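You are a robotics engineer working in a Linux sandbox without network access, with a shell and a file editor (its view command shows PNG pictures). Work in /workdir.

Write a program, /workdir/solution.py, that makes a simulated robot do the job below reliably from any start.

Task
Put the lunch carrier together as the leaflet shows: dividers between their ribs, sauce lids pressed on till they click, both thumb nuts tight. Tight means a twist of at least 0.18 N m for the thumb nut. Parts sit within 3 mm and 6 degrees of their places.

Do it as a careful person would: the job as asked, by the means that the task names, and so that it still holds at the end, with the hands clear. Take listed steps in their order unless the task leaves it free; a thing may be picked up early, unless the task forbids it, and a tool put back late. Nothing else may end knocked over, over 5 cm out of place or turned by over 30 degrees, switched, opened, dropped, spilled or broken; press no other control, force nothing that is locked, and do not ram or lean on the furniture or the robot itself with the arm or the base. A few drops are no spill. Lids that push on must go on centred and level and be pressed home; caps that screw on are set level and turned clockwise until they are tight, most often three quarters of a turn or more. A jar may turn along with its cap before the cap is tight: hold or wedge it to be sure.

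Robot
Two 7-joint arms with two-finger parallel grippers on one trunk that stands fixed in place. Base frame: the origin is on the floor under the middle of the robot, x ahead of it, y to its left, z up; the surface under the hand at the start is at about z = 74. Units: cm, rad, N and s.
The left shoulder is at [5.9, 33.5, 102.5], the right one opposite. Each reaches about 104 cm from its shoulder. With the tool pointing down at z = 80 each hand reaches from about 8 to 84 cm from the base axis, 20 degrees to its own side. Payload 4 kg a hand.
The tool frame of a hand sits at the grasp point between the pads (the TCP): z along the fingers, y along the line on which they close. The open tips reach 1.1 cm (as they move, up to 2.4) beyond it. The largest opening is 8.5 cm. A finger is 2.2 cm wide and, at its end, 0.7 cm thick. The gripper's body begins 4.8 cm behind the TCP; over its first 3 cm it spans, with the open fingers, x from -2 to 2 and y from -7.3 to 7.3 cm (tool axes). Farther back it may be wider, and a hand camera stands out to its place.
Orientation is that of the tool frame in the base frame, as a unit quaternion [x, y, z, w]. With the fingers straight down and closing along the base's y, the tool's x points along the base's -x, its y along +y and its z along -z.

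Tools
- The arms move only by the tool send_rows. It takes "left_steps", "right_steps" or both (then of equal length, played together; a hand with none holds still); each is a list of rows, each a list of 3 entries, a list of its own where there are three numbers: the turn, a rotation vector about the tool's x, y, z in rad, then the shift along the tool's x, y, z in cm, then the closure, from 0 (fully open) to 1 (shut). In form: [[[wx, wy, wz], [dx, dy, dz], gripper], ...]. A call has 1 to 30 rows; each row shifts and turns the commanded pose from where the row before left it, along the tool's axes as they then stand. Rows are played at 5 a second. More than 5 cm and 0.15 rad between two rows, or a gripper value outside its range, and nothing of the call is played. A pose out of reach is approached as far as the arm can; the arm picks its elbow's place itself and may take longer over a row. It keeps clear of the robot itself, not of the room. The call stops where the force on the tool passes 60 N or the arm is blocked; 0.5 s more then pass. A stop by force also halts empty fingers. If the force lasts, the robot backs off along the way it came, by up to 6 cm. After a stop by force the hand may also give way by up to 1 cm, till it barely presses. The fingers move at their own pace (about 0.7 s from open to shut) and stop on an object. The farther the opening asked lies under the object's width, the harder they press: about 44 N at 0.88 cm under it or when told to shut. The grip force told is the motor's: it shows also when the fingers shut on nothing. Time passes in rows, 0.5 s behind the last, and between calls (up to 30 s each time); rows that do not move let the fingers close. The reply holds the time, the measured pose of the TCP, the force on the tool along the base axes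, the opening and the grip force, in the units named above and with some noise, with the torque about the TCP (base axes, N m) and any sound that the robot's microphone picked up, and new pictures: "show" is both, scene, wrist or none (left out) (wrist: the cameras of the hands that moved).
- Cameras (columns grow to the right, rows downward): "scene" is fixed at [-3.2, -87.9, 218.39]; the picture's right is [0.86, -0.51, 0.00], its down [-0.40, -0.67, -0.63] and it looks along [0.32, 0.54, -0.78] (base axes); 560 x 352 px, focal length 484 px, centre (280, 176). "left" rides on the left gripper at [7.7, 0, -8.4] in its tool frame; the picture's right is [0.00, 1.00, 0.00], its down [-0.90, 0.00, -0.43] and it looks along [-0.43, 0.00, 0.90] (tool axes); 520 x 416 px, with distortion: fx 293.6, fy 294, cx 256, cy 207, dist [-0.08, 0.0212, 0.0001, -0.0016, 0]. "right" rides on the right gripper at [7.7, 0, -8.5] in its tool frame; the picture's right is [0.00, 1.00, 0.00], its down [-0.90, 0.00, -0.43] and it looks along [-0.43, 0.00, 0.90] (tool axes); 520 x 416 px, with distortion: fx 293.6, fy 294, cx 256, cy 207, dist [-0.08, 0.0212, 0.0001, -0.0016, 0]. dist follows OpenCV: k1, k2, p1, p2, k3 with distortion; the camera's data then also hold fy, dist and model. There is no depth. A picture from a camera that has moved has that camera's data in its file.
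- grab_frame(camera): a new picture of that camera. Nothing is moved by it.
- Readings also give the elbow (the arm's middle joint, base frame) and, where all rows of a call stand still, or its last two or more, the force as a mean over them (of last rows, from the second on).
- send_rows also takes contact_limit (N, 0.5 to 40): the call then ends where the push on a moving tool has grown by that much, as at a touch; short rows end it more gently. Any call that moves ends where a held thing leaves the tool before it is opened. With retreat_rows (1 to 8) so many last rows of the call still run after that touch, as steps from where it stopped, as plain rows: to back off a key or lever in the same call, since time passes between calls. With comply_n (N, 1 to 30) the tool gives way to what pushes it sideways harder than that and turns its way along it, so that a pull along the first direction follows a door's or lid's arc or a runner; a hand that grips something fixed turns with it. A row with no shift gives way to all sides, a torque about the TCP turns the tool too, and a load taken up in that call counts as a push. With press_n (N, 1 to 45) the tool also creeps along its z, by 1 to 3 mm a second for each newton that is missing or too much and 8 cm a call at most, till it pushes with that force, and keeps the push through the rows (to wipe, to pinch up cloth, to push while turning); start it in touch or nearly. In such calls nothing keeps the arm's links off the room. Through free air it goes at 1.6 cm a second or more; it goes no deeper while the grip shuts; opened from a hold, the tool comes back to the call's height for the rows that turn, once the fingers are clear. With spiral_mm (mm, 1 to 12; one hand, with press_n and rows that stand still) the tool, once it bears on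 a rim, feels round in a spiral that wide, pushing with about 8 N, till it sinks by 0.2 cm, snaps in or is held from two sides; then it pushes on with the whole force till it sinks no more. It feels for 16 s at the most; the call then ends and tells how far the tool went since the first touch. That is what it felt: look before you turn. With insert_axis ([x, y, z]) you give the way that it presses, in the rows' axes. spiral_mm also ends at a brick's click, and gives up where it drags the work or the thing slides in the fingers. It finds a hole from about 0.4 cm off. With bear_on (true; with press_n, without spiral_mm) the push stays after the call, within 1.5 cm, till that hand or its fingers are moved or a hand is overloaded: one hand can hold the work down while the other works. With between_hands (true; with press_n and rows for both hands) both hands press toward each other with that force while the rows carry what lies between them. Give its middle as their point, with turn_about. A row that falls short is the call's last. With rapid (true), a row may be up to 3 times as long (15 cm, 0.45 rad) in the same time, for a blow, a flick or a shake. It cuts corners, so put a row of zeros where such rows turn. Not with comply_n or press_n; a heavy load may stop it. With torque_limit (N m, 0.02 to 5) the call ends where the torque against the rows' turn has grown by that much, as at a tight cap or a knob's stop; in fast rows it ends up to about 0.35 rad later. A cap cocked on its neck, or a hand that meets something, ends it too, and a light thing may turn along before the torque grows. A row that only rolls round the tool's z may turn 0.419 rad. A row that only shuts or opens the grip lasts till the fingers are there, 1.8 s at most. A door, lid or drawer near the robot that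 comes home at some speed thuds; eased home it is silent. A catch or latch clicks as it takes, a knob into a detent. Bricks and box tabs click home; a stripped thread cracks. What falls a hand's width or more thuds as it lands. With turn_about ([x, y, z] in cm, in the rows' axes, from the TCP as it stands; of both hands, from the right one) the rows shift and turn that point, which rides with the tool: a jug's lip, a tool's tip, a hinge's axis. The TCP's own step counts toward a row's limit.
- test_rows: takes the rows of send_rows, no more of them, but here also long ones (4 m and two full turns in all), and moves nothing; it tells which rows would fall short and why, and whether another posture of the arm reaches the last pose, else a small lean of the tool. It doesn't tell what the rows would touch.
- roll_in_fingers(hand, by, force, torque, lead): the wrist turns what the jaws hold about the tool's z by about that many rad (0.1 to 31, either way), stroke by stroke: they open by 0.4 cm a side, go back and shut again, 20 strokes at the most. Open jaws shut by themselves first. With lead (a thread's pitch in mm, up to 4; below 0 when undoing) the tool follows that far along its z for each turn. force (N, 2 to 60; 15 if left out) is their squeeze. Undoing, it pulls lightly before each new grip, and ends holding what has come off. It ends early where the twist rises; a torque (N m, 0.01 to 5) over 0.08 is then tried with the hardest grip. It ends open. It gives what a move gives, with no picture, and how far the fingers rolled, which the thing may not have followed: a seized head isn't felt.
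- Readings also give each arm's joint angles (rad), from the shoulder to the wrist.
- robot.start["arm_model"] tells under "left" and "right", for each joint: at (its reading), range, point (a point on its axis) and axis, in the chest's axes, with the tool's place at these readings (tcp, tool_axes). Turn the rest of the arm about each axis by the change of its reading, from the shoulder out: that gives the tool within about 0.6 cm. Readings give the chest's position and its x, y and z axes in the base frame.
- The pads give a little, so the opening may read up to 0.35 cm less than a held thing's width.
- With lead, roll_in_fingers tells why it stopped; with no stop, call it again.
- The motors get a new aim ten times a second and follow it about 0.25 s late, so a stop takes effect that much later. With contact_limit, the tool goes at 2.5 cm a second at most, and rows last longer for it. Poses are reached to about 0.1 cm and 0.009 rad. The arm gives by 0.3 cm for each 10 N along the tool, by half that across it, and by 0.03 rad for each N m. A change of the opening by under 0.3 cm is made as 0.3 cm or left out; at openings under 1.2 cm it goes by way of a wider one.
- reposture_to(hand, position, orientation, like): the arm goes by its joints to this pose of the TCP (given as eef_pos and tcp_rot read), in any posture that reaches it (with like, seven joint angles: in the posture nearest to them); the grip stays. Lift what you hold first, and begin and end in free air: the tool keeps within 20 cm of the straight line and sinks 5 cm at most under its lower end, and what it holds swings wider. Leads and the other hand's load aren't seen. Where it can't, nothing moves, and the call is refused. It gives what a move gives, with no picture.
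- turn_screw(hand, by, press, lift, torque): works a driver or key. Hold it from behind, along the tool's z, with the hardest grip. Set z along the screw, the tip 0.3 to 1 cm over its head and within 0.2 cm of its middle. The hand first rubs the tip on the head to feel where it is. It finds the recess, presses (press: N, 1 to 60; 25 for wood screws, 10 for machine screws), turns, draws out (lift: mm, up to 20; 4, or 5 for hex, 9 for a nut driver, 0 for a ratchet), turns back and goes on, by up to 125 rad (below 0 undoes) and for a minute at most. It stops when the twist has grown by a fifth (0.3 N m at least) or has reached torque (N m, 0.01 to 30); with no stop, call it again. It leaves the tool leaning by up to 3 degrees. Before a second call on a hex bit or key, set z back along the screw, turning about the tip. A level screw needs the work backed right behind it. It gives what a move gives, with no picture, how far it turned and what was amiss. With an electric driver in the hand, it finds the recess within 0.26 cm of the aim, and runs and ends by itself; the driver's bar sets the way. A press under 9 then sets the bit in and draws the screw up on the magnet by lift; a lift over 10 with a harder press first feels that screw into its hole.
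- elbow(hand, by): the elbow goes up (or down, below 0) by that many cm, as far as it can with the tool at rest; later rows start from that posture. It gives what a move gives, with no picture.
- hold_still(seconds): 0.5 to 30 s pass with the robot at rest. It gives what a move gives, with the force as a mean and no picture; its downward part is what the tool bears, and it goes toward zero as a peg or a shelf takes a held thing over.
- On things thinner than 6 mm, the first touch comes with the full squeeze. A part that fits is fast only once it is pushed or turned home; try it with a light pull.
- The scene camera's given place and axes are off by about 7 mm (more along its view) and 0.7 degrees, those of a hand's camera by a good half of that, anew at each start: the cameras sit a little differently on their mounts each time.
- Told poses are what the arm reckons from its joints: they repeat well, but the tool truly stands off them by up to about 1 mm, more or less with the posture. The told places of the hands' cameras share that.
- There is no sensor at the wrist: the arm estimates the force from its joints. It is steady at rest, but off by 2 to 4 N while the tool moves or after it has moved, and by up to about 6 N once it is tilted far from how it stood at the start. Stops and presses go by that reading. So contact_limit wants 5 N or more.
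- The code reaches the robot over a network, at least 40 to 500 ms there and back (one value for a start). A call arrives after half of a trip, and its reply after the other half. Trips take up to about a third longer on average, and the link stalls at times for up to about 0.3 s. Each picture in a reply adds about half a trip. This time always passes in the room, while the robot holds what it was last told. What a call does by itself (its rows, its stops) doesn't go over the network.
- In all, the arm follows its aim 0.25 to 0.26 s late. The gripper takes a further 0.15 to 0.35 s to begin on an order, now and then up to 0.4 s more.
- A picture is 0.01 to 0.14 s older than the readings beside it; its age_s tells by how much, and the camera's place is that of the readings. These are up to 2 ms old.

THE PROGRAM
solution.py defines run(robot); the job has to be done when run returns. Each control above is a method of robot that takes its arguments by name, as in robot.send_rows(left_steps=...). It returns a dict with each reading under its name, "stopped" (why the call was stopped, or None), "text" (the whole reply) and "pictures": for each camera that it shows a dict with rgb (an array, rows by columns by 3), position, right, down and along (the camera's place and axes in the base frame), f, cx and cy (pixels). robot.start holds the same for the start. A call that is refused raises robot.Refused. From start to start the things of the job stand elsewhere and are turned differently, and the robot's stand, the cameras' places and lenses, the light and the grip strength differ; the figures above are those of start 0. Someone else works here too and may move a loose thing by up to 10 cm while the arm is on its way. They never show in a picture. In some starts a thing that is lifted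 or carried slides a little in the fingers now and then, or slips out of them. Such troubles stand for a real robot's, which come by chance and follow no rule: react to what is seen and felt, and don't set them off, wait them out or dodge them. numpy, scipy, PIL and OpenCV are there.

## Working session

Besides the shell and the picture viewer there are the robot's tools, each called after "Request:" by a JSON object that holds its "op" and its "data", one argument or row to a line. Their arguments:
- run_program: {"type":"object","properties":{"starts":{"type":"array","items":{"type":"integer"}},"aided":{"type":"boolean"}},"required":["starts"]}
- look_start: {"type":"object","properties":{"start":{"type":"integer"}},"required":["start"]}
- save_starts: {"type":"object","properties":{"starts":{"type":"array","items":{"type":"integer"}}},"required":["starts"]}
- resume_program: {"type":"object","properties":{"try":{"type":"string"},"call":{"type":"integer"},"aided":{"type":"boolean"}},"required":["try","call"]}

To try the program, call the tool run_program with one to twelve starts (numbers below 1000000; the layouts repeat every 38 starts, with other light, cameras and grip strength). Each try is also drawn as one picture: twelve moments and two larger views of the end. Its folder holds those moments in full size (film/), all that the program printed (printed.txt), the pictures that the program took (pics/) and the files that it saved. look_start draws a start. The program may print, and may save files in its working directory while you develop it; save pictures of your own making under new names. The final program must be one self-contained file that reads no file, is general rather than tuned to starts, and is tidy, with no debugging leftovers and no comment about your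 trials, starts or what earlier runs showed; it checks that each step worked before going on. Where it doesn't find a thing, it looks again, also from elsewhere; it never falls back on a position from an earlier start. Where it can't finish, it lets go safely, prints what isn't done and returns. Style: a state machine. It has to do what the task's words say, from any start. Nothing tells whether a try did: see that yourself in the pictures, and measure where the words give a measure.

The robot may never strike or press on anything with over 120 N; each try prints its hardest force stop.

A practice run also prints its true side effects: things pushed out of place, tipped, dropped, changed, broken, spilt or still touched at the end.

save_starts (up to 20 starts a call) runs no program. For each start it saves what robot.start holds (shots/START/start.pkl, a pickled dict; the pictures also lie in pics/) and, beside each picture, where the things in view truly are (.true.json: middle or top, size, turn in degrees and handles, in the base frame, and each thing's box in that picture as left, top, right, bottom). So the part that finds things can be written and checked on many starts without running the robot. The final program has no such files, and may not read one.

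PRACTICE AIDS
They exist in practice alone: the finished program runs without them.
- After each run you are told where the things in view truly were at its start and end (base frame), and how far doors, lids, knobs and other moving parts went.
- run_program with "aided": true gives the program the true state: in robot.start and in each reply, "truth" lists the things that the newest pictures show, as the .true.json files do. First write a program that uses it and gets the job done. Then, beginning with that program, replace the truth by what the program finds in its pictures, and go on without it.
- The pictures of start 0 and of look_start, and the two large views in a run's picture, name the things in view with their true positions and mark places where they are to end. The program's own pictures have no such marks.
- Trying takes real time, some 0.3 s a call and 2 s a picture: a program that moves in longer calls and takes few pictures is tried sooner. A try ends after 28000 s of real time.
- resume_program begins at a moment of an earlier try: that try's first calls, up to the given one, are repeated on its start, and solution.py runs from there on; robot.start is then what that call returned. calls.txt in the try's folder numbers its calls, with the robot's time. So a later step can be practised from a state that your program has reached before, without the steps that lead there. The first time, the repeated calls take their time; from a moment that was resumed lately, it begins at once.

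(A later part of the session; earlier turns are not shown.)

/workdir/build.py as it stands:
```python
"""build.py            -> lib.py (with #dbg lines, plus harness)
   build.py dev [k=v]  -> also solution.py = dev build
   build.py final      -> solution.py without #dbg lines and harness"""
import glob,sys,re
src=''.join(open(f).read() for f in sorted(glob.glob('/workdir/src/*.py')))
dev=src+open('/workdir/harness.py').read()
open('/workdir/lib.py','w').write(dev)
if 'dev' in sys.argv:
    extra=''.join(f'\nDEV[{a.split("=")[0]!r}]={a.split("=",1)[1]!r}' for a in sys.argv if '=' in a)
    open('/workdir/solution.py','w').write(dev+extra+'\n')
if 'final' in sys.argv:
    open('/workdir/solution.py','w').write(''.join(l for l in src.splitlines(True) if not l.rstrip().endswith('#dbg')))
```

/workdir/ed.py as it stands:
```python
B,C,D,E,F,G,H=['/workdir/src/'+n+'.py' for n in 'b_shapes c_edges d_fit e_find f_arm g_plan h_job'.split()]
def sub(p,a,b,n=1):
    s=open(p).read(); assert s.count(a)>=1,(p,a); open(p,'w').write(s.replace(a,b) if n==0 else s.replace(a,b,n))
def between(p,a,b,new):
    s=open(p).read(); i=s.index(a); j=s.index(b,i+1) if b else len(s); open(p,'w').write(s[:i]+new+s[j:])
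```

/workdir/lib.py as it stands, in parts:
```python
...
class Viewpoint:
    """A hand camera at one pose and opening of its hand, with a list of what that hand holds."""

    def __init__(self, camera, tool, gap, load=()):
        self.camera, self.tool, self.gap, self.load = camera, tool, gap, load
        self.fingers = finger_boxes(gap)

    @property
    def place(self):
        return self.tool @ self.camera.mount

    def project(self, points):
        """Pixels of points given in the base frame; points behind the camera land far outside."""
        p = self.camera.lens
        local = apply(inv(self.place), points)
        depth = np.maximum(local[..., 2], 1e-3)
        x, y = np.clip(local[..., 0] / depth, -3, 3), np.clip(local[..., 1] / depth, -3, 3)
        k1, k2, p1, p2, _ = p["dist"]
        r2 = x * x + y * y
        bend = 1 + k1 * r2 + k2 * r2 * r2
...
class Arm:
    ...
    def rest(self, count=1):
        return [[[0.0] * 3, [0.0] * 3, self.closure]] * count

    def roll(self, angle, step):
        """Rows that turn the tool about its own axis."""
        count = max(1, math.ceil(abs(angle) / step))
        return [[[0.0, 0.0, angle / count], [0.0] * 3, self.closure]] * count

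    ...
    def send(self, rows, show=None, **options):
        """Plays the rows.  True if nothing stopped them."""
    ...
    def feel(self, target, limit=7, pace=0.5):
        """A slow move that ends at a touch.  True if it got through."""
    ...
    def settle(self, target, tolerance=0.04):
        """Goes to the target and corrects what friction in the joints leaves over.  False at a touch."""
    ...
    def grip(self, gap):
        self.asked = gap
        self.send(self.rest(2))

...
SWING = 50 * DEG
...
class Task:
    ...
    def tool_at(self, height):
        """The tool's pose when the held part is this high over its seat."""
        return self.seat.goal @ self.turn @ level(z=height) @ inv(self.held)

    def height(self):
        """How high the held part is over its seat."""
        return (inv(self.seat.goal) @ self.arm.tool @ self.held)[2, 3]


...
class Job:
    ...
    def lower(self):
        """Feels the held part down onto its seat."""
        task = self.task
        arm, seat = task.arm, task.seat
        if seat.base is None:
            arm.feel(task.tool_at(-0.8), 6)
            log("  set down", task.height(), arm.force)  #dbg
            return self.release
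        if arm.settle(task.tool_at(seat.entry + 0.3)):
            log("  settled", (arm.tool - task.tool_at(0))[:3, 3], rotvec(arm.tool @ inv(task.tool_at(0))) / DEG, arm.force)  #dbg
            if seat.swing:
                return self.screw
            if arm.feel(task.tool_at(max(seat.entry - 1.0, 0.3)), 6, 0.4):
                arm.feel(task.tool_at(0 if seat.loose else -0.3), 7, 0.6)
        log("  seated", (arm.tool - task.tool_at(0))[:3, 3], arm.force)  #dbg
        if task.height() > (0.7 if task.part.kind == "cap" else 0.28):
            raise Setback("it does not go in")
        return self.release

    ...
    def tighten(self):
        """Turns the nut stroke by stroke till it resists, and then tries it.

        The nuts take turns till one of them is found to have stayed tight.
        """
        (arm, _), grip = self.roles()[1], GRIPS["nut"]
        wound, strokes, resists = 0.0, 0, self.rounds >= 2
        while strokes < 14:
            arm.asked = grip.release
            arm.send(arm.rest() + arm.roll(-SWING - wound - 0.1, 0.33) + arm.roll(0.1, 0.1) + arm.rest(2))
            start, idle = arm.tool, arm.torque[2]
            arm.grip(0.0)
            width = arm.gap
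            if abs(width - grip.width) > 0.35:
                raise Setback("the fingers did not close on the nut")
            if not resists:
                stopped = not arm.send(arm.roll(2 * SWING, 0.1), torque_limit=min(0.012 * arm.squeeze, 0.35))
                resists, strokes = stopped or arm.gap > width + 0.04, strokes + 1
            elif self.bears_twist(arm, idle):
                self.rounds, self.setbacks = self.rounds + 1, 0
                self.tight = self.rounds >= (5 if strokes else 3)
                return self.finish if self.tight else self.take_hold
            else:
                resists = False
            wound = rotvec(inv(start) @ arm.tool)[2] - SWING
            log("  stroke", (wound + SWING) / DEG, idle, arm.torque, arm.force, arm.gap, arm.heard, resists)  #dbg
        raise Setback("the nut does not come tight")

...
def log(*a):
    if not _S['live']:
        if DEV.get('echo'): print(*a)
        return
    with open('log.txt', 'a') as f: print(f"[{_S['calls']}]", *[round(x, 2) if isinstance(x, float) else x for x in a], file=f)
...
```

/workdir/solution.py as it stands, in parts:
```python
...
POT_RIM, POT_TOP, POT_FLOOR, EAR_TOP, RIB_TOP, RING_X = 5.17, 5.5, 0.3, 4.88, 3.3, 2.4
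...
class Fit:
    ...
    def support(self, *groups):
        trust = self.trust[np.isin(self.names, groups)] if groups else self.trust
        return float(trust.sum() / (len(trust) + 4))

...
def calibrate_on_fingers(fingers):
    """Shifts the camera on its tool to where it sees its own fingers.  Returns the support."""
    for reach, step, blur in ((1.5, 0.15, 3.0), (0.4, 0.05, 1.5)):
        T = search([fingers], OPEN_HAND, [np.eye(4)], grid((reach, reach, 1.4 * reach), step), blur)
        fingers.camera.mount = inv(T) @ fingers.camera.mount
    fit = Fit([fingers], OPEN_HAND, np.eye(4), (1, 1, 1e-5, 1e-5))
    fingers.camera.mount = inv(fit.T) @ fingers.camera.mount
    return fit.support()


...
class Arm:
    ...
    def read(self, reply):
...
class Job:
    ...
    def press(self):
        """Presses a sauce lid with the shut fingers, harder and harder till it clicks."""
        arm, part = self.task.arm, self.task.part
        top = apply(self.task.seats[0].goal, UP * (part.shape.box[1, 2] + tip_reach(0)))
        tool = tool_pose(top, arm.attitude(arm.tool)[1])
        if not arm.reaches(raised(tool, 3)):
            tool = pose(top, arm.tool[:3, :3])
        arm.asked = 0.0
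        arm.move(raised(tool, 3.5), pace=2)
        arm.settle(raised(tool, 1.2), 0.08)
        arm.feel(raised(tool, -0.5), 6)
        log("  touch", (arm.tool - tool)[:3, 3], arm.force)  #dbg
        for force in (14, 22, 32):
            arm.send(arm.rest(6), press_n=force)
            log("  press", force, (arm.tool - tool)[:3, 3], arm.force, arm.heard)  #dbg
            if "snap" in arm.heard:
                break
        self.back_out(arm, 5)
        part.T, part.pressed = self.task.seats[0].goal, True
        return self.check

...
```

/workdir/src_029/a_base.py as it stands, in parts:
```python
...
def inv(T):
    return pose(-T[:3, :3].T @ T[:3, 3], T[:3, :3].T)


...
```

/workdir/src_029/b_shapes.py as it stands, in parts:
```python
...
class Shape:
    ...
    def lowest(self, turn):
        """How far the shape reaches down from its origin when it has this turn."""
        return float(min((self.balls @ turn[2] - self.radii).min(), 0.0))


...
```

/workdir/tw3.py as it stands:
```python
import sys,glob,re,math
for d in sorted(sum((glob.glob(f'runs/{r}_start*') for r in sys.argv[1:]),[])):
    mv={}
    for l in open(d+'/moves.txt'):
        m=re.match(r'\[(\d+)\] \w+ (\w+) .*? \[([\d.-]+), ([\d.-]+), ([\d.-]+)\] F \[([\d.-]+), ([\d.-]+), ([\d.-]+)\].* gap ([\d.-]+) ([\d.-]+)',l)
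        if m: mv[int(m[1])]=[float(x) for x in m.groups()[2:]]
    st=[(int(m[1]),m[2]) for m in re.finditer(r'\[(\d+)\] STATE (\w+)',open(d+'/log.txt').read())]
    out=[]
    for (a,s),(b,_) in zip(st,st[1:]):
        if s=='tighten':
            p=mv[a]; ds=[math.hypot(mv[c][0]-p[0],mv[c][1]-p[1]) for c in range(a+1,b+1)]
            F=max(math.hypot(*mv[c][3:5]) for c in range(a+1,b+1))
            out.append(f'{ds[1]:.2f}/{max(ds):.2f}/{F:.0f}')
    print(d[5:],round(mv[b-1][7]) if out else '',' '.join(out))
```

```bash
cd /workdir && export OMP_NUM_THREADS=1; python - <<'E'
from ed import *
sub(E,'''    @property
    def bottom(self):
        return self.T[2, 3] + self.shape.lowest(self.T[:3, :3])

''','')
sub(F,'''    @property
    def holding(self):''','''    def pinch(self):
        """Shuts the fingers on something that is fixed, and gives way to where they draw the hand."""
        before = self.tool
        self.grip(0.0)
        drawn = (inv(before) @ self.tool)[1, 3]
        if abs(drawn) > 0.1:
            self.send([[[0.0] * 3, [0.0, drawn, 0.0], self.closure]] + self.rest())
        log("  pinch", drawn, self.force, self.gap)  #dbg

    @property
    def holding(self):''')
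sub(H,'''        wound, strokes, resists = 0.0, 0, self.rounds >= 2
        while strokes < 14:
            arm.asked = grip.release
            arm.send(arm.rest() + arm.roll(-SWING - wound - 0.1, 0.33) + arm.roll(0.1, 0.1) + arm.rest(2))
            start, idle = arm.tool, arm.torque[2]
            arm.grip(0.0)
''','''        wound, strokes, resists = math.pi / 2 - SWING, 0, self.rounds >= 2
        arm.send(arm.roll(wound, 0.33) + arm.rest())
        arm.pinch()  # centres the hand across the line on which it does so before each stroke
        while strokes < 14:
            arm.asked = grip.release
            arm.send(arm.rest() + arm.roll(-SWING - wound - 0.1, 0.33) + arm.roll(0.1, 0.1) + arm.rest(2))
            start, idle = arm.tool, arm.torque[2]
            arm.pinch()
''')
sub(H,'''        if arm.settle(task.tool_at(seat.entry + 0.3)):
''','''        proud = 0.7 if task.part.kind == "cap" else 0.28
        if arm.settle(task.tool_at(seat.entry + 0.3)):
''')
sub(H,'''                arm.feel(task.tool_at(0 if seat.loose else -0.3), 7, 0.6)
''','''                home = task.tool_at(0 if seat.loose else -0.3)
                if not arm.feel(home, 7, 0.6) and task.height() > proud:
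                    arm.feel(home, 12)
''')
sub(H,'''if task.height() > (0.7 if task.part.kind == "cap" else 0.28):''','''if task.height() > proud:''')
E
cat src/a_base.py src/b_shapes.py
```

```text
"""Assembles the three-tier lunch carrier with two arms and their hand cameras.

Lengths are in cm, angles in rad and forces in N.  A pose is a 4 x 4 matrix.  A part's own frame
has its origin in the middle of its underside, z up and x along its length.
"""
import itertools
import math

import cv2
import numpy as np
from scipy.spatial.transform import Rotation

DEG = math.pi / 180
UP = np.array([0.0, 0.0, 1.0])
HANDS = ("left", "right")


# ---------------------------------------------------------------- poses

def unit(v):
    v = np.asarray(v, float)
    return v / np.maximum(np.linalg.norm(v, axis=-1, keepdims=True), 1e-9)


def rot(vector):
    return Rotation.from_rotvec(np.asarray(vector, float)).as_matrix()


def rotvec(matrix):
    return Rotation.from_matrix(matrix[:3, :3]).as_rotvec()


def pose(position=(0, 0, 0), matrix=None):
    T = np.eye(4)
    T[:3, 3] = position
    if matrix is not None:
        T[:3, :3] = matrix
    return T


def level(x=0.0, y=0.0, z=0.0, yaw=0.0):
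    return pose((x, y, z), rot(UP * yaw))


def inv(T):
    return pose(-T[:3, :3].T @ T[:3, 3], T[:3, :3].T)


def apply(T, points):
    return np.asarray(points, float) @ T[:3, :3].T + T[:3, 3]


def moved(T, shift=(0, 0, 0), turn=(0, 0, 0)):
    """T shifted, and turned about its own origin, along the axes of its parent frame."""
    return pose(T[:3, 3] + shift, rot(turn) @ T[:3, :3])


def raised(T, height):
    return moved(T, UP * height)


def yaw_of(T):
    return math.atan2(T[1, 0], T[0, 0])


def tilt_of(T):
    return math.acos(np.clip(T[2, 2], -1, 1))


def tipped(T):
    return tilt_of(T) > 50 * DEG


def lifted(T, height):
    """T, moved along its own axis if it stands, and straight up if it lies on its side."""
    return raised(T, height) if tipped(T) else T @ level(z=height)


def wrap(angle, period=2 * math.pi):
    return (angle + period / 2) % period - period / 2


def apart(A, B):
    """Distance between two poses, seen from above."""
    return float(np.linalg.norm(A[:2, 3] - B[:2, 3]))


def heading(angle):
    return np.array([math.cos(angle), math.sin(angle), 0.0])


# ---------------------------------------------------------------- shapes of the parts

class Shape:
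    """Sample points along the edges of a part, and the solids that can hide such points.

    Each sample has a tangent, the normals of the two faces that meet there, a side ("out") and
    whether that side is brighter (+1), darker (-1) or either (0).  A "border" sample counts only
    where one of its faces is turned away.  On round bars the sample lies on the axis and the
    visible edge runs "beside" it.
    """
    FIELDS = ("point", "tangent", "face_a", "face_b", "out", "beside", "bright", "border", "group")

    def __init__(self):
        self.rows, self.solids, self.groups = [], [], []

    def _add(self, name, point, tangent, face_a, face_b, out, beside=0.0, bright=0, border=False):
        if name not in self.groups:
            self.groups.append(name)
        vectors = [np.broadcast_to(np.asarray(v, float), point.shape)
                   for v in (point, tangent, face_a, face_b, out)]
        scalars = [np.full(len(point), v)
                   for v in (float(beside), bright, border or bright > 0, self.groups.index(name))]
        self.rows.append(vectors + scalars)

    @staticmethod
    def _arc(radius, z, x, count, span):
        angle = span[0] + (np.arange(count) + 0.5) * (span[1] - span[0]) / count
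        radial = np.stack([np.cos(angle), np.sin(angle), 0 * angle], 1)
        return radial * radius + (x, 0, z), np.cross(UP, radial), radial

    def circle(self, name, radius, z, count, x=0.0, hole=False, foot=False, bright=0, border=False,
               span=(0, 2 * math.pi)):
        point, tangent, radial = self._arc(radius, z, x, count, span)
        side = -radial if hole else radial
        self._add(name, point, tangent, -UP if foot else UP, side, side, bright=bright, border=border)

    def line(self, name, start, end, count, face_a, face_b, bright=0):
        start, end = np.asarray(start, float), np.asarray(end, float)
        point = start + ((np.arange(count) + 0.5) / count)[:, None] * (end - start)
        self._add(name, point, unit(end - start), face_a, face_b, face_b, bright=bright)

    def bar(self, name, start, end, radius, count, bright=0):
        start, end = np.asarray(start, float), np.asarray(end, float)
        point = start + ((np.arange(count) + 0.5) / count)[:, None] * (end - start)
        for beside in (-radius, radius):
            self._add(name, point, unit(end - start), 0, 0, 0, beside, bright)

    def done(self, skin=None):
        """The skin is a set of points on surfaces that show the part's colour."""
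        self.skin = skin
        for k, field in enumerate(self.FIELDS):
            setattr(self, field, np.concatenate([row[k] for row in self.rows]))
        slim = np.abs(self.beside) < 0.9
        self.balls, self.radii = self.point[slim], np.abs(self.beside[slim])
        self.box = np.array([(self.balls - self.radii[:, None]).min(0) * (1, 1, 0),
                             (self.balls + self.radii[:, None]).max(0)])
        return self

    def lowest(self, turn):
        """How far the shape reaches down from its origin when it has this turn."""
        return float(min((self.balls @ turn[2] - self.radii).min(), 0.0))


def ring(radius, z, count=12):
    return np.array([radius * heading(2 * math.pi * k / count) + UP * z for k in range(count)])


X, Y = np.eye(3)[:2]
ROD_X, ROD_TOP, RODS = 6.6, 19.6, ("first rod", "second rod")
FRAME_FLOOR = 0.45
POT_RIM, POT_TOP, POT_FLOOR, EAR_TOP, RIB_TOP, RING_X = 5.17, 5.5, 0.3, 4.88, 3.3, 2.4
LID_TOP, KNOB_TOP = 1.6, 1.45
DIVIDER_TOP, CUP_TOP, CAP_TOP, NUT_TOP, GRIP_Z = 3.4, 2.6, 1.19, 1.6, 4.0


def pot_shape():
    s = Shape()
    s.circle("rim", 5.31, 5.4, 64, border=True)
    s.circle("rim", 5.05, 5.4, 64, hole=True, border=True)
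    s.circle("rim", 5.04, 5.26, 64, hole=True, foot=True, bright=1)
    for side, turn in ((1, 0.0), (-1, math.pi)):
        s.circle("ear", 1.055, EAR_TOP, 20, side * ROD_X, span=(turn - 2.2, turn + 2.2))
        s.circle("ear", 0.472, EAR_TOP, 16, side * ROD_X, hole=True)
        for y in (-0.78, 0.78):
            s.line("ear", (side * 5.45, y, EAR_TOP), (side * 5.85, y, EAR_TOP), 2, UP, np.sign(y) * Y)
        s.solids.append(("disc", side * ROD_X, 1.0, EAR_TOP - 0.1))
        s.solids.append(("disc", side * 5.6, 0.8, EAR_TOP - 0.1))
    s.bar("wall", (0, 0, 0.6), (0, 0, 4.8), 5.28, 8)
    s.circle("wall", 5.26, 0.0, 48, foot=True)
    s.solids += [("wall", 0.0, 5.15, 0.0, 5.35), ("disc", 0.0, 5.1, 0.1)]
    return s.done(np.vstack([ring(5.3, 2.0, 18), ring(5.3, 3.5, 18)]))


def lid_shape():
    s = Shape()
    s.circle("rim", 5.41, LID_TOP, 56)
    s.circle("rim", 4.69, LID_TOP, 48, hole=True)
    s.circle("knob", 0.98, KNOB_TOP, 24, bright=1)
    s.circle("knob", 0.98, 0.29, 24, foot=True, bright=1)
    s.bar("knob", (0, 0, 0.4), (0, 0, 1.4), 0.98, 4, bright=1)
    s.solids += [("wall", 0.0, 4.7, 0.0, 1.55), ("disc", 0.0, 4.7, 0.05), ("wall", 0.0, 0.8, 0.0, 1.4)]
    return s.done(np.vstack([ring(2.2, 0.3), ring(3.6, 0.3)]))


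def bar_shape():
    s = Shape()
    for side in (-1, 1):
        s.line("plate", (-7.8, side * 1.19, 0.37), (7.8, side * 1.19, 0.37), 26, UP, side * Y)
        s.line("plate", (side * 7.8, -1.19, 0.37), (side * 7.8, 1.19, 0.37), 8, UP, side * X)
        s.circle("hole", 0.49, 0.37, 12, side * ROD_X, hole=True)
        s.bar("leg", (side * 2.8, 0, 0.7), (side * 2.8, 0, 3.0), 0.29, 4)
    s.bar("grip", (-2.05, 0, GRIP_Z), (2.05, 0, GRIP_Z), 0.76, 10, bright=1)
    s.solids += [("box", (-2.0, -0.7, 3.3), (2.0, 0.7, 4.7)), ("box", (-7.7, -1.1, 0.0), (7.7, 1.1, 0.2))]
    return s.done(np.array([(x, y, 0.37) for x in (-5.4, -4.2, -1.0, 1.0, 4.2, 5.4) for y in (-0.6, 0.6)]))


def frame_shape():
    s = Shape()
    for side, turn in ((1, 0.0), (-1, math.pi)):
        x = side * ROD_X
        s.circle("rim", 5.61, FRAME_FLOOR, 26, span=(turn + 0.22, turn + math.pi - 0.22))
        s.line("tab", (side * 7.77, -1, FRAME_FLOOR), (side * 7.77, 1, FRAME_FLOOR), 5, UP, side * X)
        for y in (-1.05, 1.05):
            s.line("tab", (side * 5.7, y, FRAME_FLOOR), (side * 7.77, y, FRAME_FLOOR), 5, UP, np.sign(y) * Y)
        s.bar(RODS[side > 0], (x, 0, 1.0), (x, 0, ROD_TOP - 1.5), 0.385, 22)
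        s.bar(RODS[side > 0], (x, 0, ROD_TOP - 1.2), (x, 0, ROD_TOP - 0.2), 0.4, 5)
        s.circle(RODS[side > 0], 0.31, ROD_TOP, 12, x)
        s.solids += [("wall", x, 0.25, 0.0, ROD_TOP - 0.1)]
    return s.done(ring(3.0, FRAME_FLOOR))


def cup_shape():
    s = Shape()
    s.circle("rim", 1.98, CUP_TOP, 32)
    s.circle("rim", 1.68, CUP_TOP, 32, hole=True)
    s.bar("wall", (0, 0, 0.3), (0, 0, 2.4), 1.98, 6)
    s.circle("wall", 1.98, 0.0, 32, foot=True)
    s.solids += [("wall", 0.0, 1.85, 0.0, 2.55), ("disc", 0.0, 1.85, 0.1)]
    return s.done(np.vstack([ring(1.98, 1.4), ring(1.83, CUP_TOP), ring(1.68, 1.8)]))


def cap_shape():
    s = Shape()
    s.circle("top", 2.01, CAP_TOP, 40)
    s.circle("rim", 2.1, 1.08, 40, border=True)
    s.circle("wall", 2.1, 0.5, 40, foot=True)
    s.solids += [("disc", 0.0, 1.95, 1.0), ("disc", 0.0, 2.0, 0.65)]
    return s.done(np.vstack([ring(1.3, CAP_TOP), ring(2.1, 0.85), ring(1.85, 0.5)]))


def nut_shape():
    s = Shape()
    s.circle("rim", 1.25, 1.54, 32, border=True)
    s.circle("wall", 1.25, 0.54, 32, foot=True, border=True)
    s.bar("wall", (0, 0, 0.55), (0, 0, 1.5), 1.25, 5)
    s.solids += [("disc", 0.0, 1.15, 1.5), ("wall", 0.0, 1.15, 0.55, 1.5)]
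    return s.done(np.vstack([ring(0.85, NUT_TOP), ring(1.26, 1.0)]))


def divider_shape():
    s = Shape()
    for side in (-1, 1):
        y, x = side * 0.145, side * 4.87
        s.line("top", (-4.87, y, DIVIDER_TOP), (4.87, y, DIVIDER_TOP), 20, UP, side * Y)
        s.line("foot", (-4.87, y, 0), (4.87, y, 0), 14, -UP, side * Y)
        s.line("end", (x, -0.145, DIVIDER_TOP), (x, 0.145, DIVIDER_TOP), 2, UP, side * X)
        for face in (-1, 1):
            s.line("end", (x, face * 0.145, 0.1), (x, face * 0.145, DIVIDER_TOP), 7, side * X, face * Y)
    s.solids.append(("box", (-4.8, -0.1, 0.05), (4.8, 0.1, 3.3)))
    return s.done(np.array([(x, y, z) for x in np.arange(-4, 4.1) for y in (-0.145, 0.145) for z in (1.9, 2.8)]))


def open_hand_shape():
    """The edges of the open hand that its own camera sees against the room, in the tool frame."""
    s = Shape()
    for side in (-1, 1):
        y = side * 4.275
        s.line("pad", (-1.1, y, -2.4), (-1.1, y, 0.8), 14, -X, -side * Y, bright=1)
        s.line("pad", (-0.7, y, 1.1), (0.7, y, 1.1), 8, UP, -side * Y, bright=1)
        s.line("tip", (0.9, side * 4.35, 1.1), (0.9, side * 4.8, 1.1), 4, UP, X, bright=1)
        s.line("body", (1.0, side * 0.85, -4.8), (1.0, side * 1.45, -4.8), 8, UP, X, bright=1)
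    return s.done()


SHAPES = dict(pot=pot_shape(), lid=lid_shape(), bar=bar_shape(), frame=frame_shape(), cup=cup_shape(),
              cap=cap_shape(), nut=nut_shape(), divider=divider_shape())
OPEN_HAND = open_hand_shape()


def tip_reach(gap):
    """How far the finger tips stand beyond the TCP at this opening."""
    return math.sqrt(5.67 ** 2 - (gap / 2 - 0.544) ** 2) - 3.19


def finger_boxes(gap):
    """Boxes in the tool frame that enclose the fingers and their links."""
    tip, half = tip_reach(gap), gap / 2
    spans = [(1.2, half - 0.08, half + 1.5, tip - 3.9, tip + 0.1),
             (1.6, half - 0.08, half + 2.9, tip - 5.8, tip - 3.4),
             (2.1, 0.0, max(6.6, half + 3.3), -9.0, tip - 5.2)]
    boxes = [("box", (-x, min(s * y0, s * y1), z0), (x, max(s * y0, s * y1), z1))
             for x, y0, y1, z0, z1 in spans for s in (-1, 1)]
    return boxes + [("box", (-3.2, -4.0, -10.0), (3.2, 4.0, -4.6))]


def hidden(points, eye, solids):
    """Which points one of the solids hides from the eye (all in the solids' frame)."""
    ray = eye - points
    near = 0.12 / np.linalg.norm(ray, axis=1)
    ray = np.where(np.abs(ray) < 1e-9, 1e-9, ray)
    found = np.zeros(len(points), bool)
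    for kind, *size in solids:
        if kind == "box":
            a, b = (size[0] - points) / ray, (size[1] - points) / ray
            enter, leave = np.minimum(a, b).max(1), np.maximum(a, b).min(1)
            found |= (leave > np.maximum(enter, near)) & (enter < 1)
            continue
        flat = points[:, :2] - (size[0], 0)
        if kind == "disc":
            t = (size[2] - points[:, 2]) / ray[:, 2]
            radial = np.linalg.norm(flat + t[:, None] * ray[:, :2], axis=1)
            found |= (t > near) & (t < 1) & (radial < size[1])
        else:
            a, b = (ray[:, :2] ** 2).sum(1), (flat * ray[:, :2]).sum(1)
            square = b * b - a * ((flat ** 2).sum(1) - size[1] ** 2)
            for root in (-1, 1):
                t = (root * np.sqrt(np.maximum(square, 0)) - b) / a
                z = points[:, 2] + t * ray[:, 2]
                found |= (square > 0) & (t > near) & (t < 1) & (z > size[2]) & (z < size[3])
    return found
```

```bash
cd /workdir && cat src/c_edges.py; sed -n '/^def calibrate_on_parts/,$p' src/d_fit.py | tail -14; python build.py final; python -m pyflakes solution.py 2>&1 | head; awk 'length>120' solution.py | wc -l; wc solution.py; grep -n "log(\|show(\|desc(\|record(\|checkpoint\|dbg" solution.py
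```

```text
# ---------------------------------------------------------------- pictures and the edges in them

MOUNT = pose((7.68, 0.0, -8.44), np.array([[0.0, -0.9028, -0.43], [1.0, 0.0, 0.0], [0.0, -0.43, 0.9028]]))


def sample(image, pixel, order=cv2.INTER_LINEAR):
    """The image's values at a two-dimensional array of pixels."""
    pixel = pixel.astype(np.float32)
    return cv2.remap(image, pixel[..., 0], pixel[..., 1], order, borderMode=cv2.BORDER_REPLICATE)


def doubled(normal):
    """The doubled angle of edge normals as vectors, so that opposite normals count alike."""
    return np.stack([normal[..., 0] ** 2 - normal[..., 1] ** 2, 2 * normal[..., 0] * normal[..., 1]], -1)


def edge_field(lab):
    """For each pixel the doubled edge normal, about 1 long on a clear edge and 0 away from edges."""
    gx, gy = (cv2.Scharr(lab, cv2.CV_32F, *order, scale=1 / 32) for order in ((1, 0), (0, 1)))
    field = np.stack([(gx * gx - gy * gy).sum(2), 2 * (gx * gy).sum(2)], -1)
    power = np.linalg.norm(field, axis=2)
    nearby = cv2.dilate(power, np.ones((3, 3), np.uint8))
    return field * (power / (nearby + 4.0) / (nearby + 1e-6))[..., None]


class Camera:
    """A hand camera's lens, and its true place on the tool as far as that is known."""

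    def __init__(self, picture):
        self.lens = {key: picture[key] for key in ("f", "fy", "cx", "cy", "dist")}
        self.size = np.array(picture["rgb"].shape[1::-1])
        self.mount = MOUNT.copy()


class Viewpoint:
    """A hand camera at one pose and opening of its hand, with a list of what that hand holds."""

    def __init__(self, camera, tool, gap, load=()):
        self.camera, self.tool, self.gap, self.load = camera, tool, gap, load
        self.fingers = finger_boxes(gap)

    @property
    def place(self):
        return self.tool @ self.camera.mount

    def project(self, points):
        """Pixels of points given in the base frame; points behind the camera land far outside."""
        p = self.camera.lens
        local = apply(inv(self.place), points)
        depth = np.maximum(local[..., 2], 1e-3)
        x, y = np.clip(local[..., 0] / depth, -3, 3), np.clip(local[..., 1] / depth, -3, 3)
        k1, k2, p1, p2, _ = p["dist"]
        r2 = x * x + y * y
        bend = 1 + k1 * r2 + k2 * r2 * r2
        u = p["f"] * (x * bend + 2 * p1 * x * y + p2 * (r2 + 2 * x * x)) + p["cx"]
        v = p["fy"] * (y * bend + 2 * p2 * x * y + p1 * (r2 + 2 * y * y)) + p["cy"]
        return np.stack([u, v], -1)

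    def shows(self, points, others=()):
        """Which points are inside the picture and behind neither the fingers nor other parts."""
        pixel = self.project(points)
        seen = ((pixel > 3) & (pixel < self.camera.size - 4)).all(-1)
        seen &= ~hidden(apply(inv(self.tool), points), self.camera.mount[:3, 3], self.fingers)
        for shape, place in [*others, *self.load]:
            back = inv(place)
            seen &= ~hidden(apply(back, points), apply(back, self.place[:3, 3]), shape.solids)
        return seen


class View(Viewpoint):
    """A viewpoint with its picture."""

    def __init__(self, camera, rgb, tool, gap):
        super().__init__(camera, tool, gap)
        self.rgb = rgb
        smooth = cv2.GaussianBlur(rgb.astype(np.float32) / 255, (0, 0), 0.6)
        self.lab = cv2.cvtColor(smooth, cv2.COLOR_RGB2Lab)
        self.fields = {}

    def field(self, blur):
        if blur not in self.fields:
            self.fields[blur] = cv2.GaussianBlur(edge_field(self.lab), (0, 0), blur) * (0.5 + 1.2 * blur)
        return self.fields[blur]


def view_of(camera, picture, tcp, gap):
    """The camera's told axes give the tool's turn more finely than the readings do."""
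    axes = np.stack([picture["right"], picture["down"], picture["along"]], 1)
    turn = Rotation.from_matrix(axes @ MOUNT[:3, :3].T).as_matrix()
    return View(camera, picture["rgb"], pose(tcp, turn), gap)


def outline(shape, eye):
    """The samples' places, outward sides and visibility from the eye, all in the part's frame."""
    sight = shape.point - eye
    across = sight - shape.tangent * (sight * shape.tangent).sum(1, keepdims=True)
    distance = np.maximum(np.linalg.norm(across, axis=1), 1e-6)
    ratio = np.clip(shape.beside / distance, -1, 1)
    side = np.cross(shape.tangent, across) / distance[:, None]
    shift = side * np.sqrt(1 - ratio ** 2)[:, None] - across * (ratio / distance)[:, None]
    point = shape.point + shape.beside[:, None] * shift
    round_bar = shape.beside != 0
    faces_a, faces_b = (sight * shape.face_a).sum(1) < 0, (sight * shape.face_b).sum(1) < 0
    visible = np.where(round_bar, np.abs(ratio) < 0.95, faces_a | faces_b)
    visible &= round_bar | ~shape.border | (faces_a != faces_b)
    out = np.where(round_bar[:, None], shift * np.sign(shape.beside)[:, None],
                   np.where((faces_b & ~faces_a)[:, None], shape.face_a, shape.out))
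    return point, out, visible & ~hidden(point, eye, shape.solids)


class Trace:
    """Where the visible edges of a part at pose T should run in one view."""
    STEP = 0.5

    def __init__(self, view, shape, T, others=(), groups=None):
        point, out, visible = outline(shape, apply(inv(T), view.place[:3, 3]))
        if groups:
            visible &= np.isin(np.array(shape.groups)[shape.group], groups)
        world = apply(T, point)
        visible &= view.shows(world, others)
        pixel = view.project(world + np.vstack([np.zeros(3), 0.01 * np.eye(3)])[:, None])
        flow = np.moveaxis(pixel[1:] - pixel[0], 0, 1) / 0.01
        along = np.einsum("nk,nkd->nd", shape.tangent @ T[:3, :3].T, flow)
        visible &= np.linalg.norm(along, axis=1) > 1.5
        self.view, self.world, self.pixel, self.flow = view, world[visible], pixel[0][visible], flow[visible]
        self.along, self.bright = unit(along[visible]), shape.bright[visible]
        self.group = np.array(shape.groups)[shape.group[visible]]
        normal = self.along[:, ::-1] * (1, -1)
        # Pixels across the edge for each cm that the sample moves along the base axes.
        slope = np.einsum("nkd,nd->nk", self.flow, normal)
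        flip = np.where((slope * (out[visible] @ T[:3, :3].T)).sum(1) < 0, -1.0, 1.0)[:, None]
        self.normal, self.slope = normal * flip, slope * flip

    def __len__(self):
        return len(self.pixel)

    def votes(self, shifts, blur):
        """For each shift of the part, how many samples then lie on an edge of their direction."""
        pixel = self.pixel + np.einsum("sk,nkd->snd", shifts, self.flow)
        agreement = (sample(self.view.field(blur), pixel) * doubled(self.normal)).sum(2)
        return np.clip(agreement, -0.2, 1.0).sum(1)

    def match(self, width):
        """Offset in pixels of the likeliest edge from each sample, and the trust in it."""
        offsets = np.arange(-2.5 * width - 1.5, 2.5 * width + 1.6, self.STEP)
        line = self.pixel[:, None] + offsets[None, :, None] * self.normal[:, None]
        left, middle, right = (sample(self.view.lab, line + k * self.along[:, None], cv2.INTER_CUBIC)
                               for k in (-1, 0, 1))
        mean, offsets = (left + middle + right) / 3, offsets[1:-1]
        change = mean[:, 2:] - mean[:, :-2]
        bright = self.bright[:, None]
        s = np.where(bright != 0, change[..., 0] * bright, np.linalg.norm(change, axis=2))
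        s = np.maximum(s - np.linalg.norm(right - left, axis=2)[:, 1:-1] / 4, 0.0)
        peak = np.zeros(s.shape, bool)
        peak[:, 1:-1] = (s[:, 1:-1] >= s[:, :-2]) & (s[:, 1:-1] > s[:, 2:])
        merit = peak * s / (s + 6) * np.exp(-0.5 * (offsets / width) ** 2)
        best, row = np.clip(merit.argmax(1), 1, s.shape[1] - 2), np.arange(len(s))
        a, b, c = s[row, best - 1], s[row, best], s[row, best + 1]
        offset = offsets[best] + self.STEP * np.clip(0.5 * (a - c) / np.minimum(a - 2 * b + c, -1e-6), -1, 1)
        return offset, peak[row, best] * b * b / (b * b + 9) / (1 + (offset / (0.9 * width)) ** 2) ** 2

    def motion(self, centre):
        """Pixels across the edges for a shift of the part, and for a turn about the centre."""
        return np.hstack([self.slope, np.cross(self.world - centre, self.slope)])
            others = [(other, T) for j, ((other, _), T) in enumerate(zip(items, poses))
                      if j != k and apart(T, poses[k]) < 18]
            seen += [(trace, k, 1.0) for trace in traces(views, shape, poses[k], others)]
        for trace, k, share in seen:
            offset, weight = trace.match(width)
            J = np.zeros((len(trace), len(stiffness)))
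            J[:, :6] = -trace.motion(trace.view.place[:3, 3]) @ np.kron(np.eye(2), trace.view.tool[:3, :3])
            if k is not None:
                J[:, 6 * k + 6:6 * k + 12] = trace.motion(poses[k][:3, 3])
            normal += J.T @ (J * (share * weight)[:, None])
            pull += J.T @ (share * weight * offset)
        step = np.linalg.solve(normal, pull).reshape(-1, 2, 3)
        camera.mount = moved(camera.mount, *step[0])
        poses = [moved(T, *change) for T, change in zip(poses, step[1:])]
python3.13: No module named pyflakes
0
  2131  13016 103882 solution.py
```

```bash
cd /workdir && cat > unused.py <<'E'
import ast,collections
t=ast.parse(open('solution.py').read()); loads=collections.Counter(); defs=set()
for n in ast.walk(t):
    if isinstance(n,ast.Name): (loads.update([n.id]) if isinstance(n.ctx,ast.Load) else defs.add(n.id))
    if isinstance(n,ast.Attribute): (loads.update([n.attr]) if isinstance(n.ctx,ast.Load) else defs.add(n.attr))
    if isinstance(n,(ast.FunctionDef,ast.ClassDef)): defs.add(n.name)
    if isinstance(n,ast.arg): defs.add(n.arg)
print(sorted(d for d in defs if not loads[d] and not d.startswith('_')))
for f in ast.walk(t):
    if isinstance(f,ast.FunctionDef):
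        L={n.id for n in ast.walk(f) if isinstance(n,ast.Name) and isinstance(n.ctx,ast.Load)}
        S={n.id for n in ast.walk(f) if isinstance(n,ast.Name) and isinstance(n.ctx,ast.Store)}|{a.arg for a in f.args.args}
        u=[s for s in S-L if s not in('_','self')]
        if u: print(f.name,u)
import builtins
print('undefined',[n for n in {n.id for n in ast.walk(t) if isinstance(n,ast.Name)} if n not in defs and not hasattr(builtins,n)])
E
python unused.py; grep -n "calibrate_on_fingers(\|\.doubt\|\.heard" solution.py
```

```text
['POT_RIM', 'layer']
__init__ ['layer']
undefined ['cv2', 'np', 'itertools', 'setback', 'Rotation', 'math']
543:        self.doubt = np.sqrt(np.diag(np.linalg.inv(normal)))
629:def calibrate_on_fingers(fingers):
1072:        self.asked, self.heard = FULL_GAP, ""
1083:        self.heard += str(reply.get("heard") or "")
1726:                calibrate_on_fingers(fingers[arm])
1829:        task.gripped, arm.heard = task.held, ""
2027:            if "snap" in arm.heard:
```

```bash
cd /workdir && export OMP_NUM_THREADS=1; python - <<'E'
from ed import *
sub(B,"POT_RIM, POT_TOP, POT_FLOOR, EAR_TOP, RIB_TOP, RING_X = 5.17, 5.5,","POT_TOP, POT_FLOOR, EAR_TOP, RIB_TOP, RING_X = 5.5,")
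sub(D,"        self.doubt = np.sqrt(np.diag(np.linalg.inv(normal)))\n","        self.doubt = np.sqrt(np.diag(np.linalg.inv(normal)))  #dbg\n")
sub(D,"sees its own fingers.  Returns the support.","sees its own fingers.")
sub(D,"""    fingers.camera.mount = inv(fit.T) @ fingers.camera.mount
    return fit.support()
""","""    fingers.camera.mount = inv(fit.T) @ fingers.camera.mount
""")
sub(H,'''            if "snap" in arm.heard:
                break
''','''            if "snap" in arm.heard:
                break
        else:
            print(f"No click was heard from the {part} under {force} N.")
''')
sub(H,"for force in (14, 22, 32):","for force in (14, 22, 32, 40):")
E
cat t36.py | head -40; python build.py >/dev/null; python build.py dev; python -c "import ast;ast.parse(open('solution.py').read())"; grep -h "press 32" runs/02[4689]_start*/log.txt | wc -l;  grep -h "press 14" runs/02[4689]_start*/log.txt | wc -l
```

```text
# offline plan-through from the first choose checkpoint
import sys,glob,time
from lib import *
import lib
class R: start=None
for d in sys.argv[1:]:
    d=sorted(glob.glob(f'runs/{d}*'),key=len)[0]
    c=[int(l[1:l.index(']')]) for l in open(d+'/log.txt') if 'STATE choose' in l][0]
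    job,_=restore(R(),f'{d}/ck_{c}.pk'); old=job.site; t0=time.time(); job.site=job.choose_site(); t1=time.time()-t0
    out=[]
    if __import__('os').environ.get('FULL') or np.abs(old-job.site).max()>.1:
      try:
        for arm in job.arms: arm.tool=arm.parking
        while len(job.done)<15 and len(out)<24:
            job.choose(); t=job.task
            e=best_end(t.arm,job.scene.obstacles(t.part),t.part.kind,t.seats,t.grasp,t.grip.release,t.arm.parking)
            t.part.T=t.seats[0].goal; 
            out.append(f"{t.part.kind[:3]}{t.arm.name[0].upper()}{t.cost:.0f}"+('' if t.seats[0].base or t.part.kind=='frame' else '*'))
            if t.seats[0].base or t.part.kind=='frame': job.accept(t.part,t.seats[0])
        for job.rounds in (0,1):
            (helper,held),(arm,nut)=job.roles(); sc=job.scene
            turning=over_nut(arm,sc.obstacles(nut),nut)
            sweep = [moved(turning, UP * z, UP * share * SWING) for z in (0, 3, 6) for share in (-1, -0.5, 0, 0.5, 1)]
            b=brace(helper,sc.obstacles(held),Obstacles([], sc.back).with_hand([arm.tool, *sweep], 3.4),held); out.append('ok')
      except Setback as s: out.append(f'FAIL {s}')
    print(d[5:],desc(old)[:-9],'->',desc(job.site)[:-9],'%.1fs'%t1,*out,flush=True)
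0
92
```

```bash
cd /workdir && cp -r src src_030
```

```text
(no output)
```

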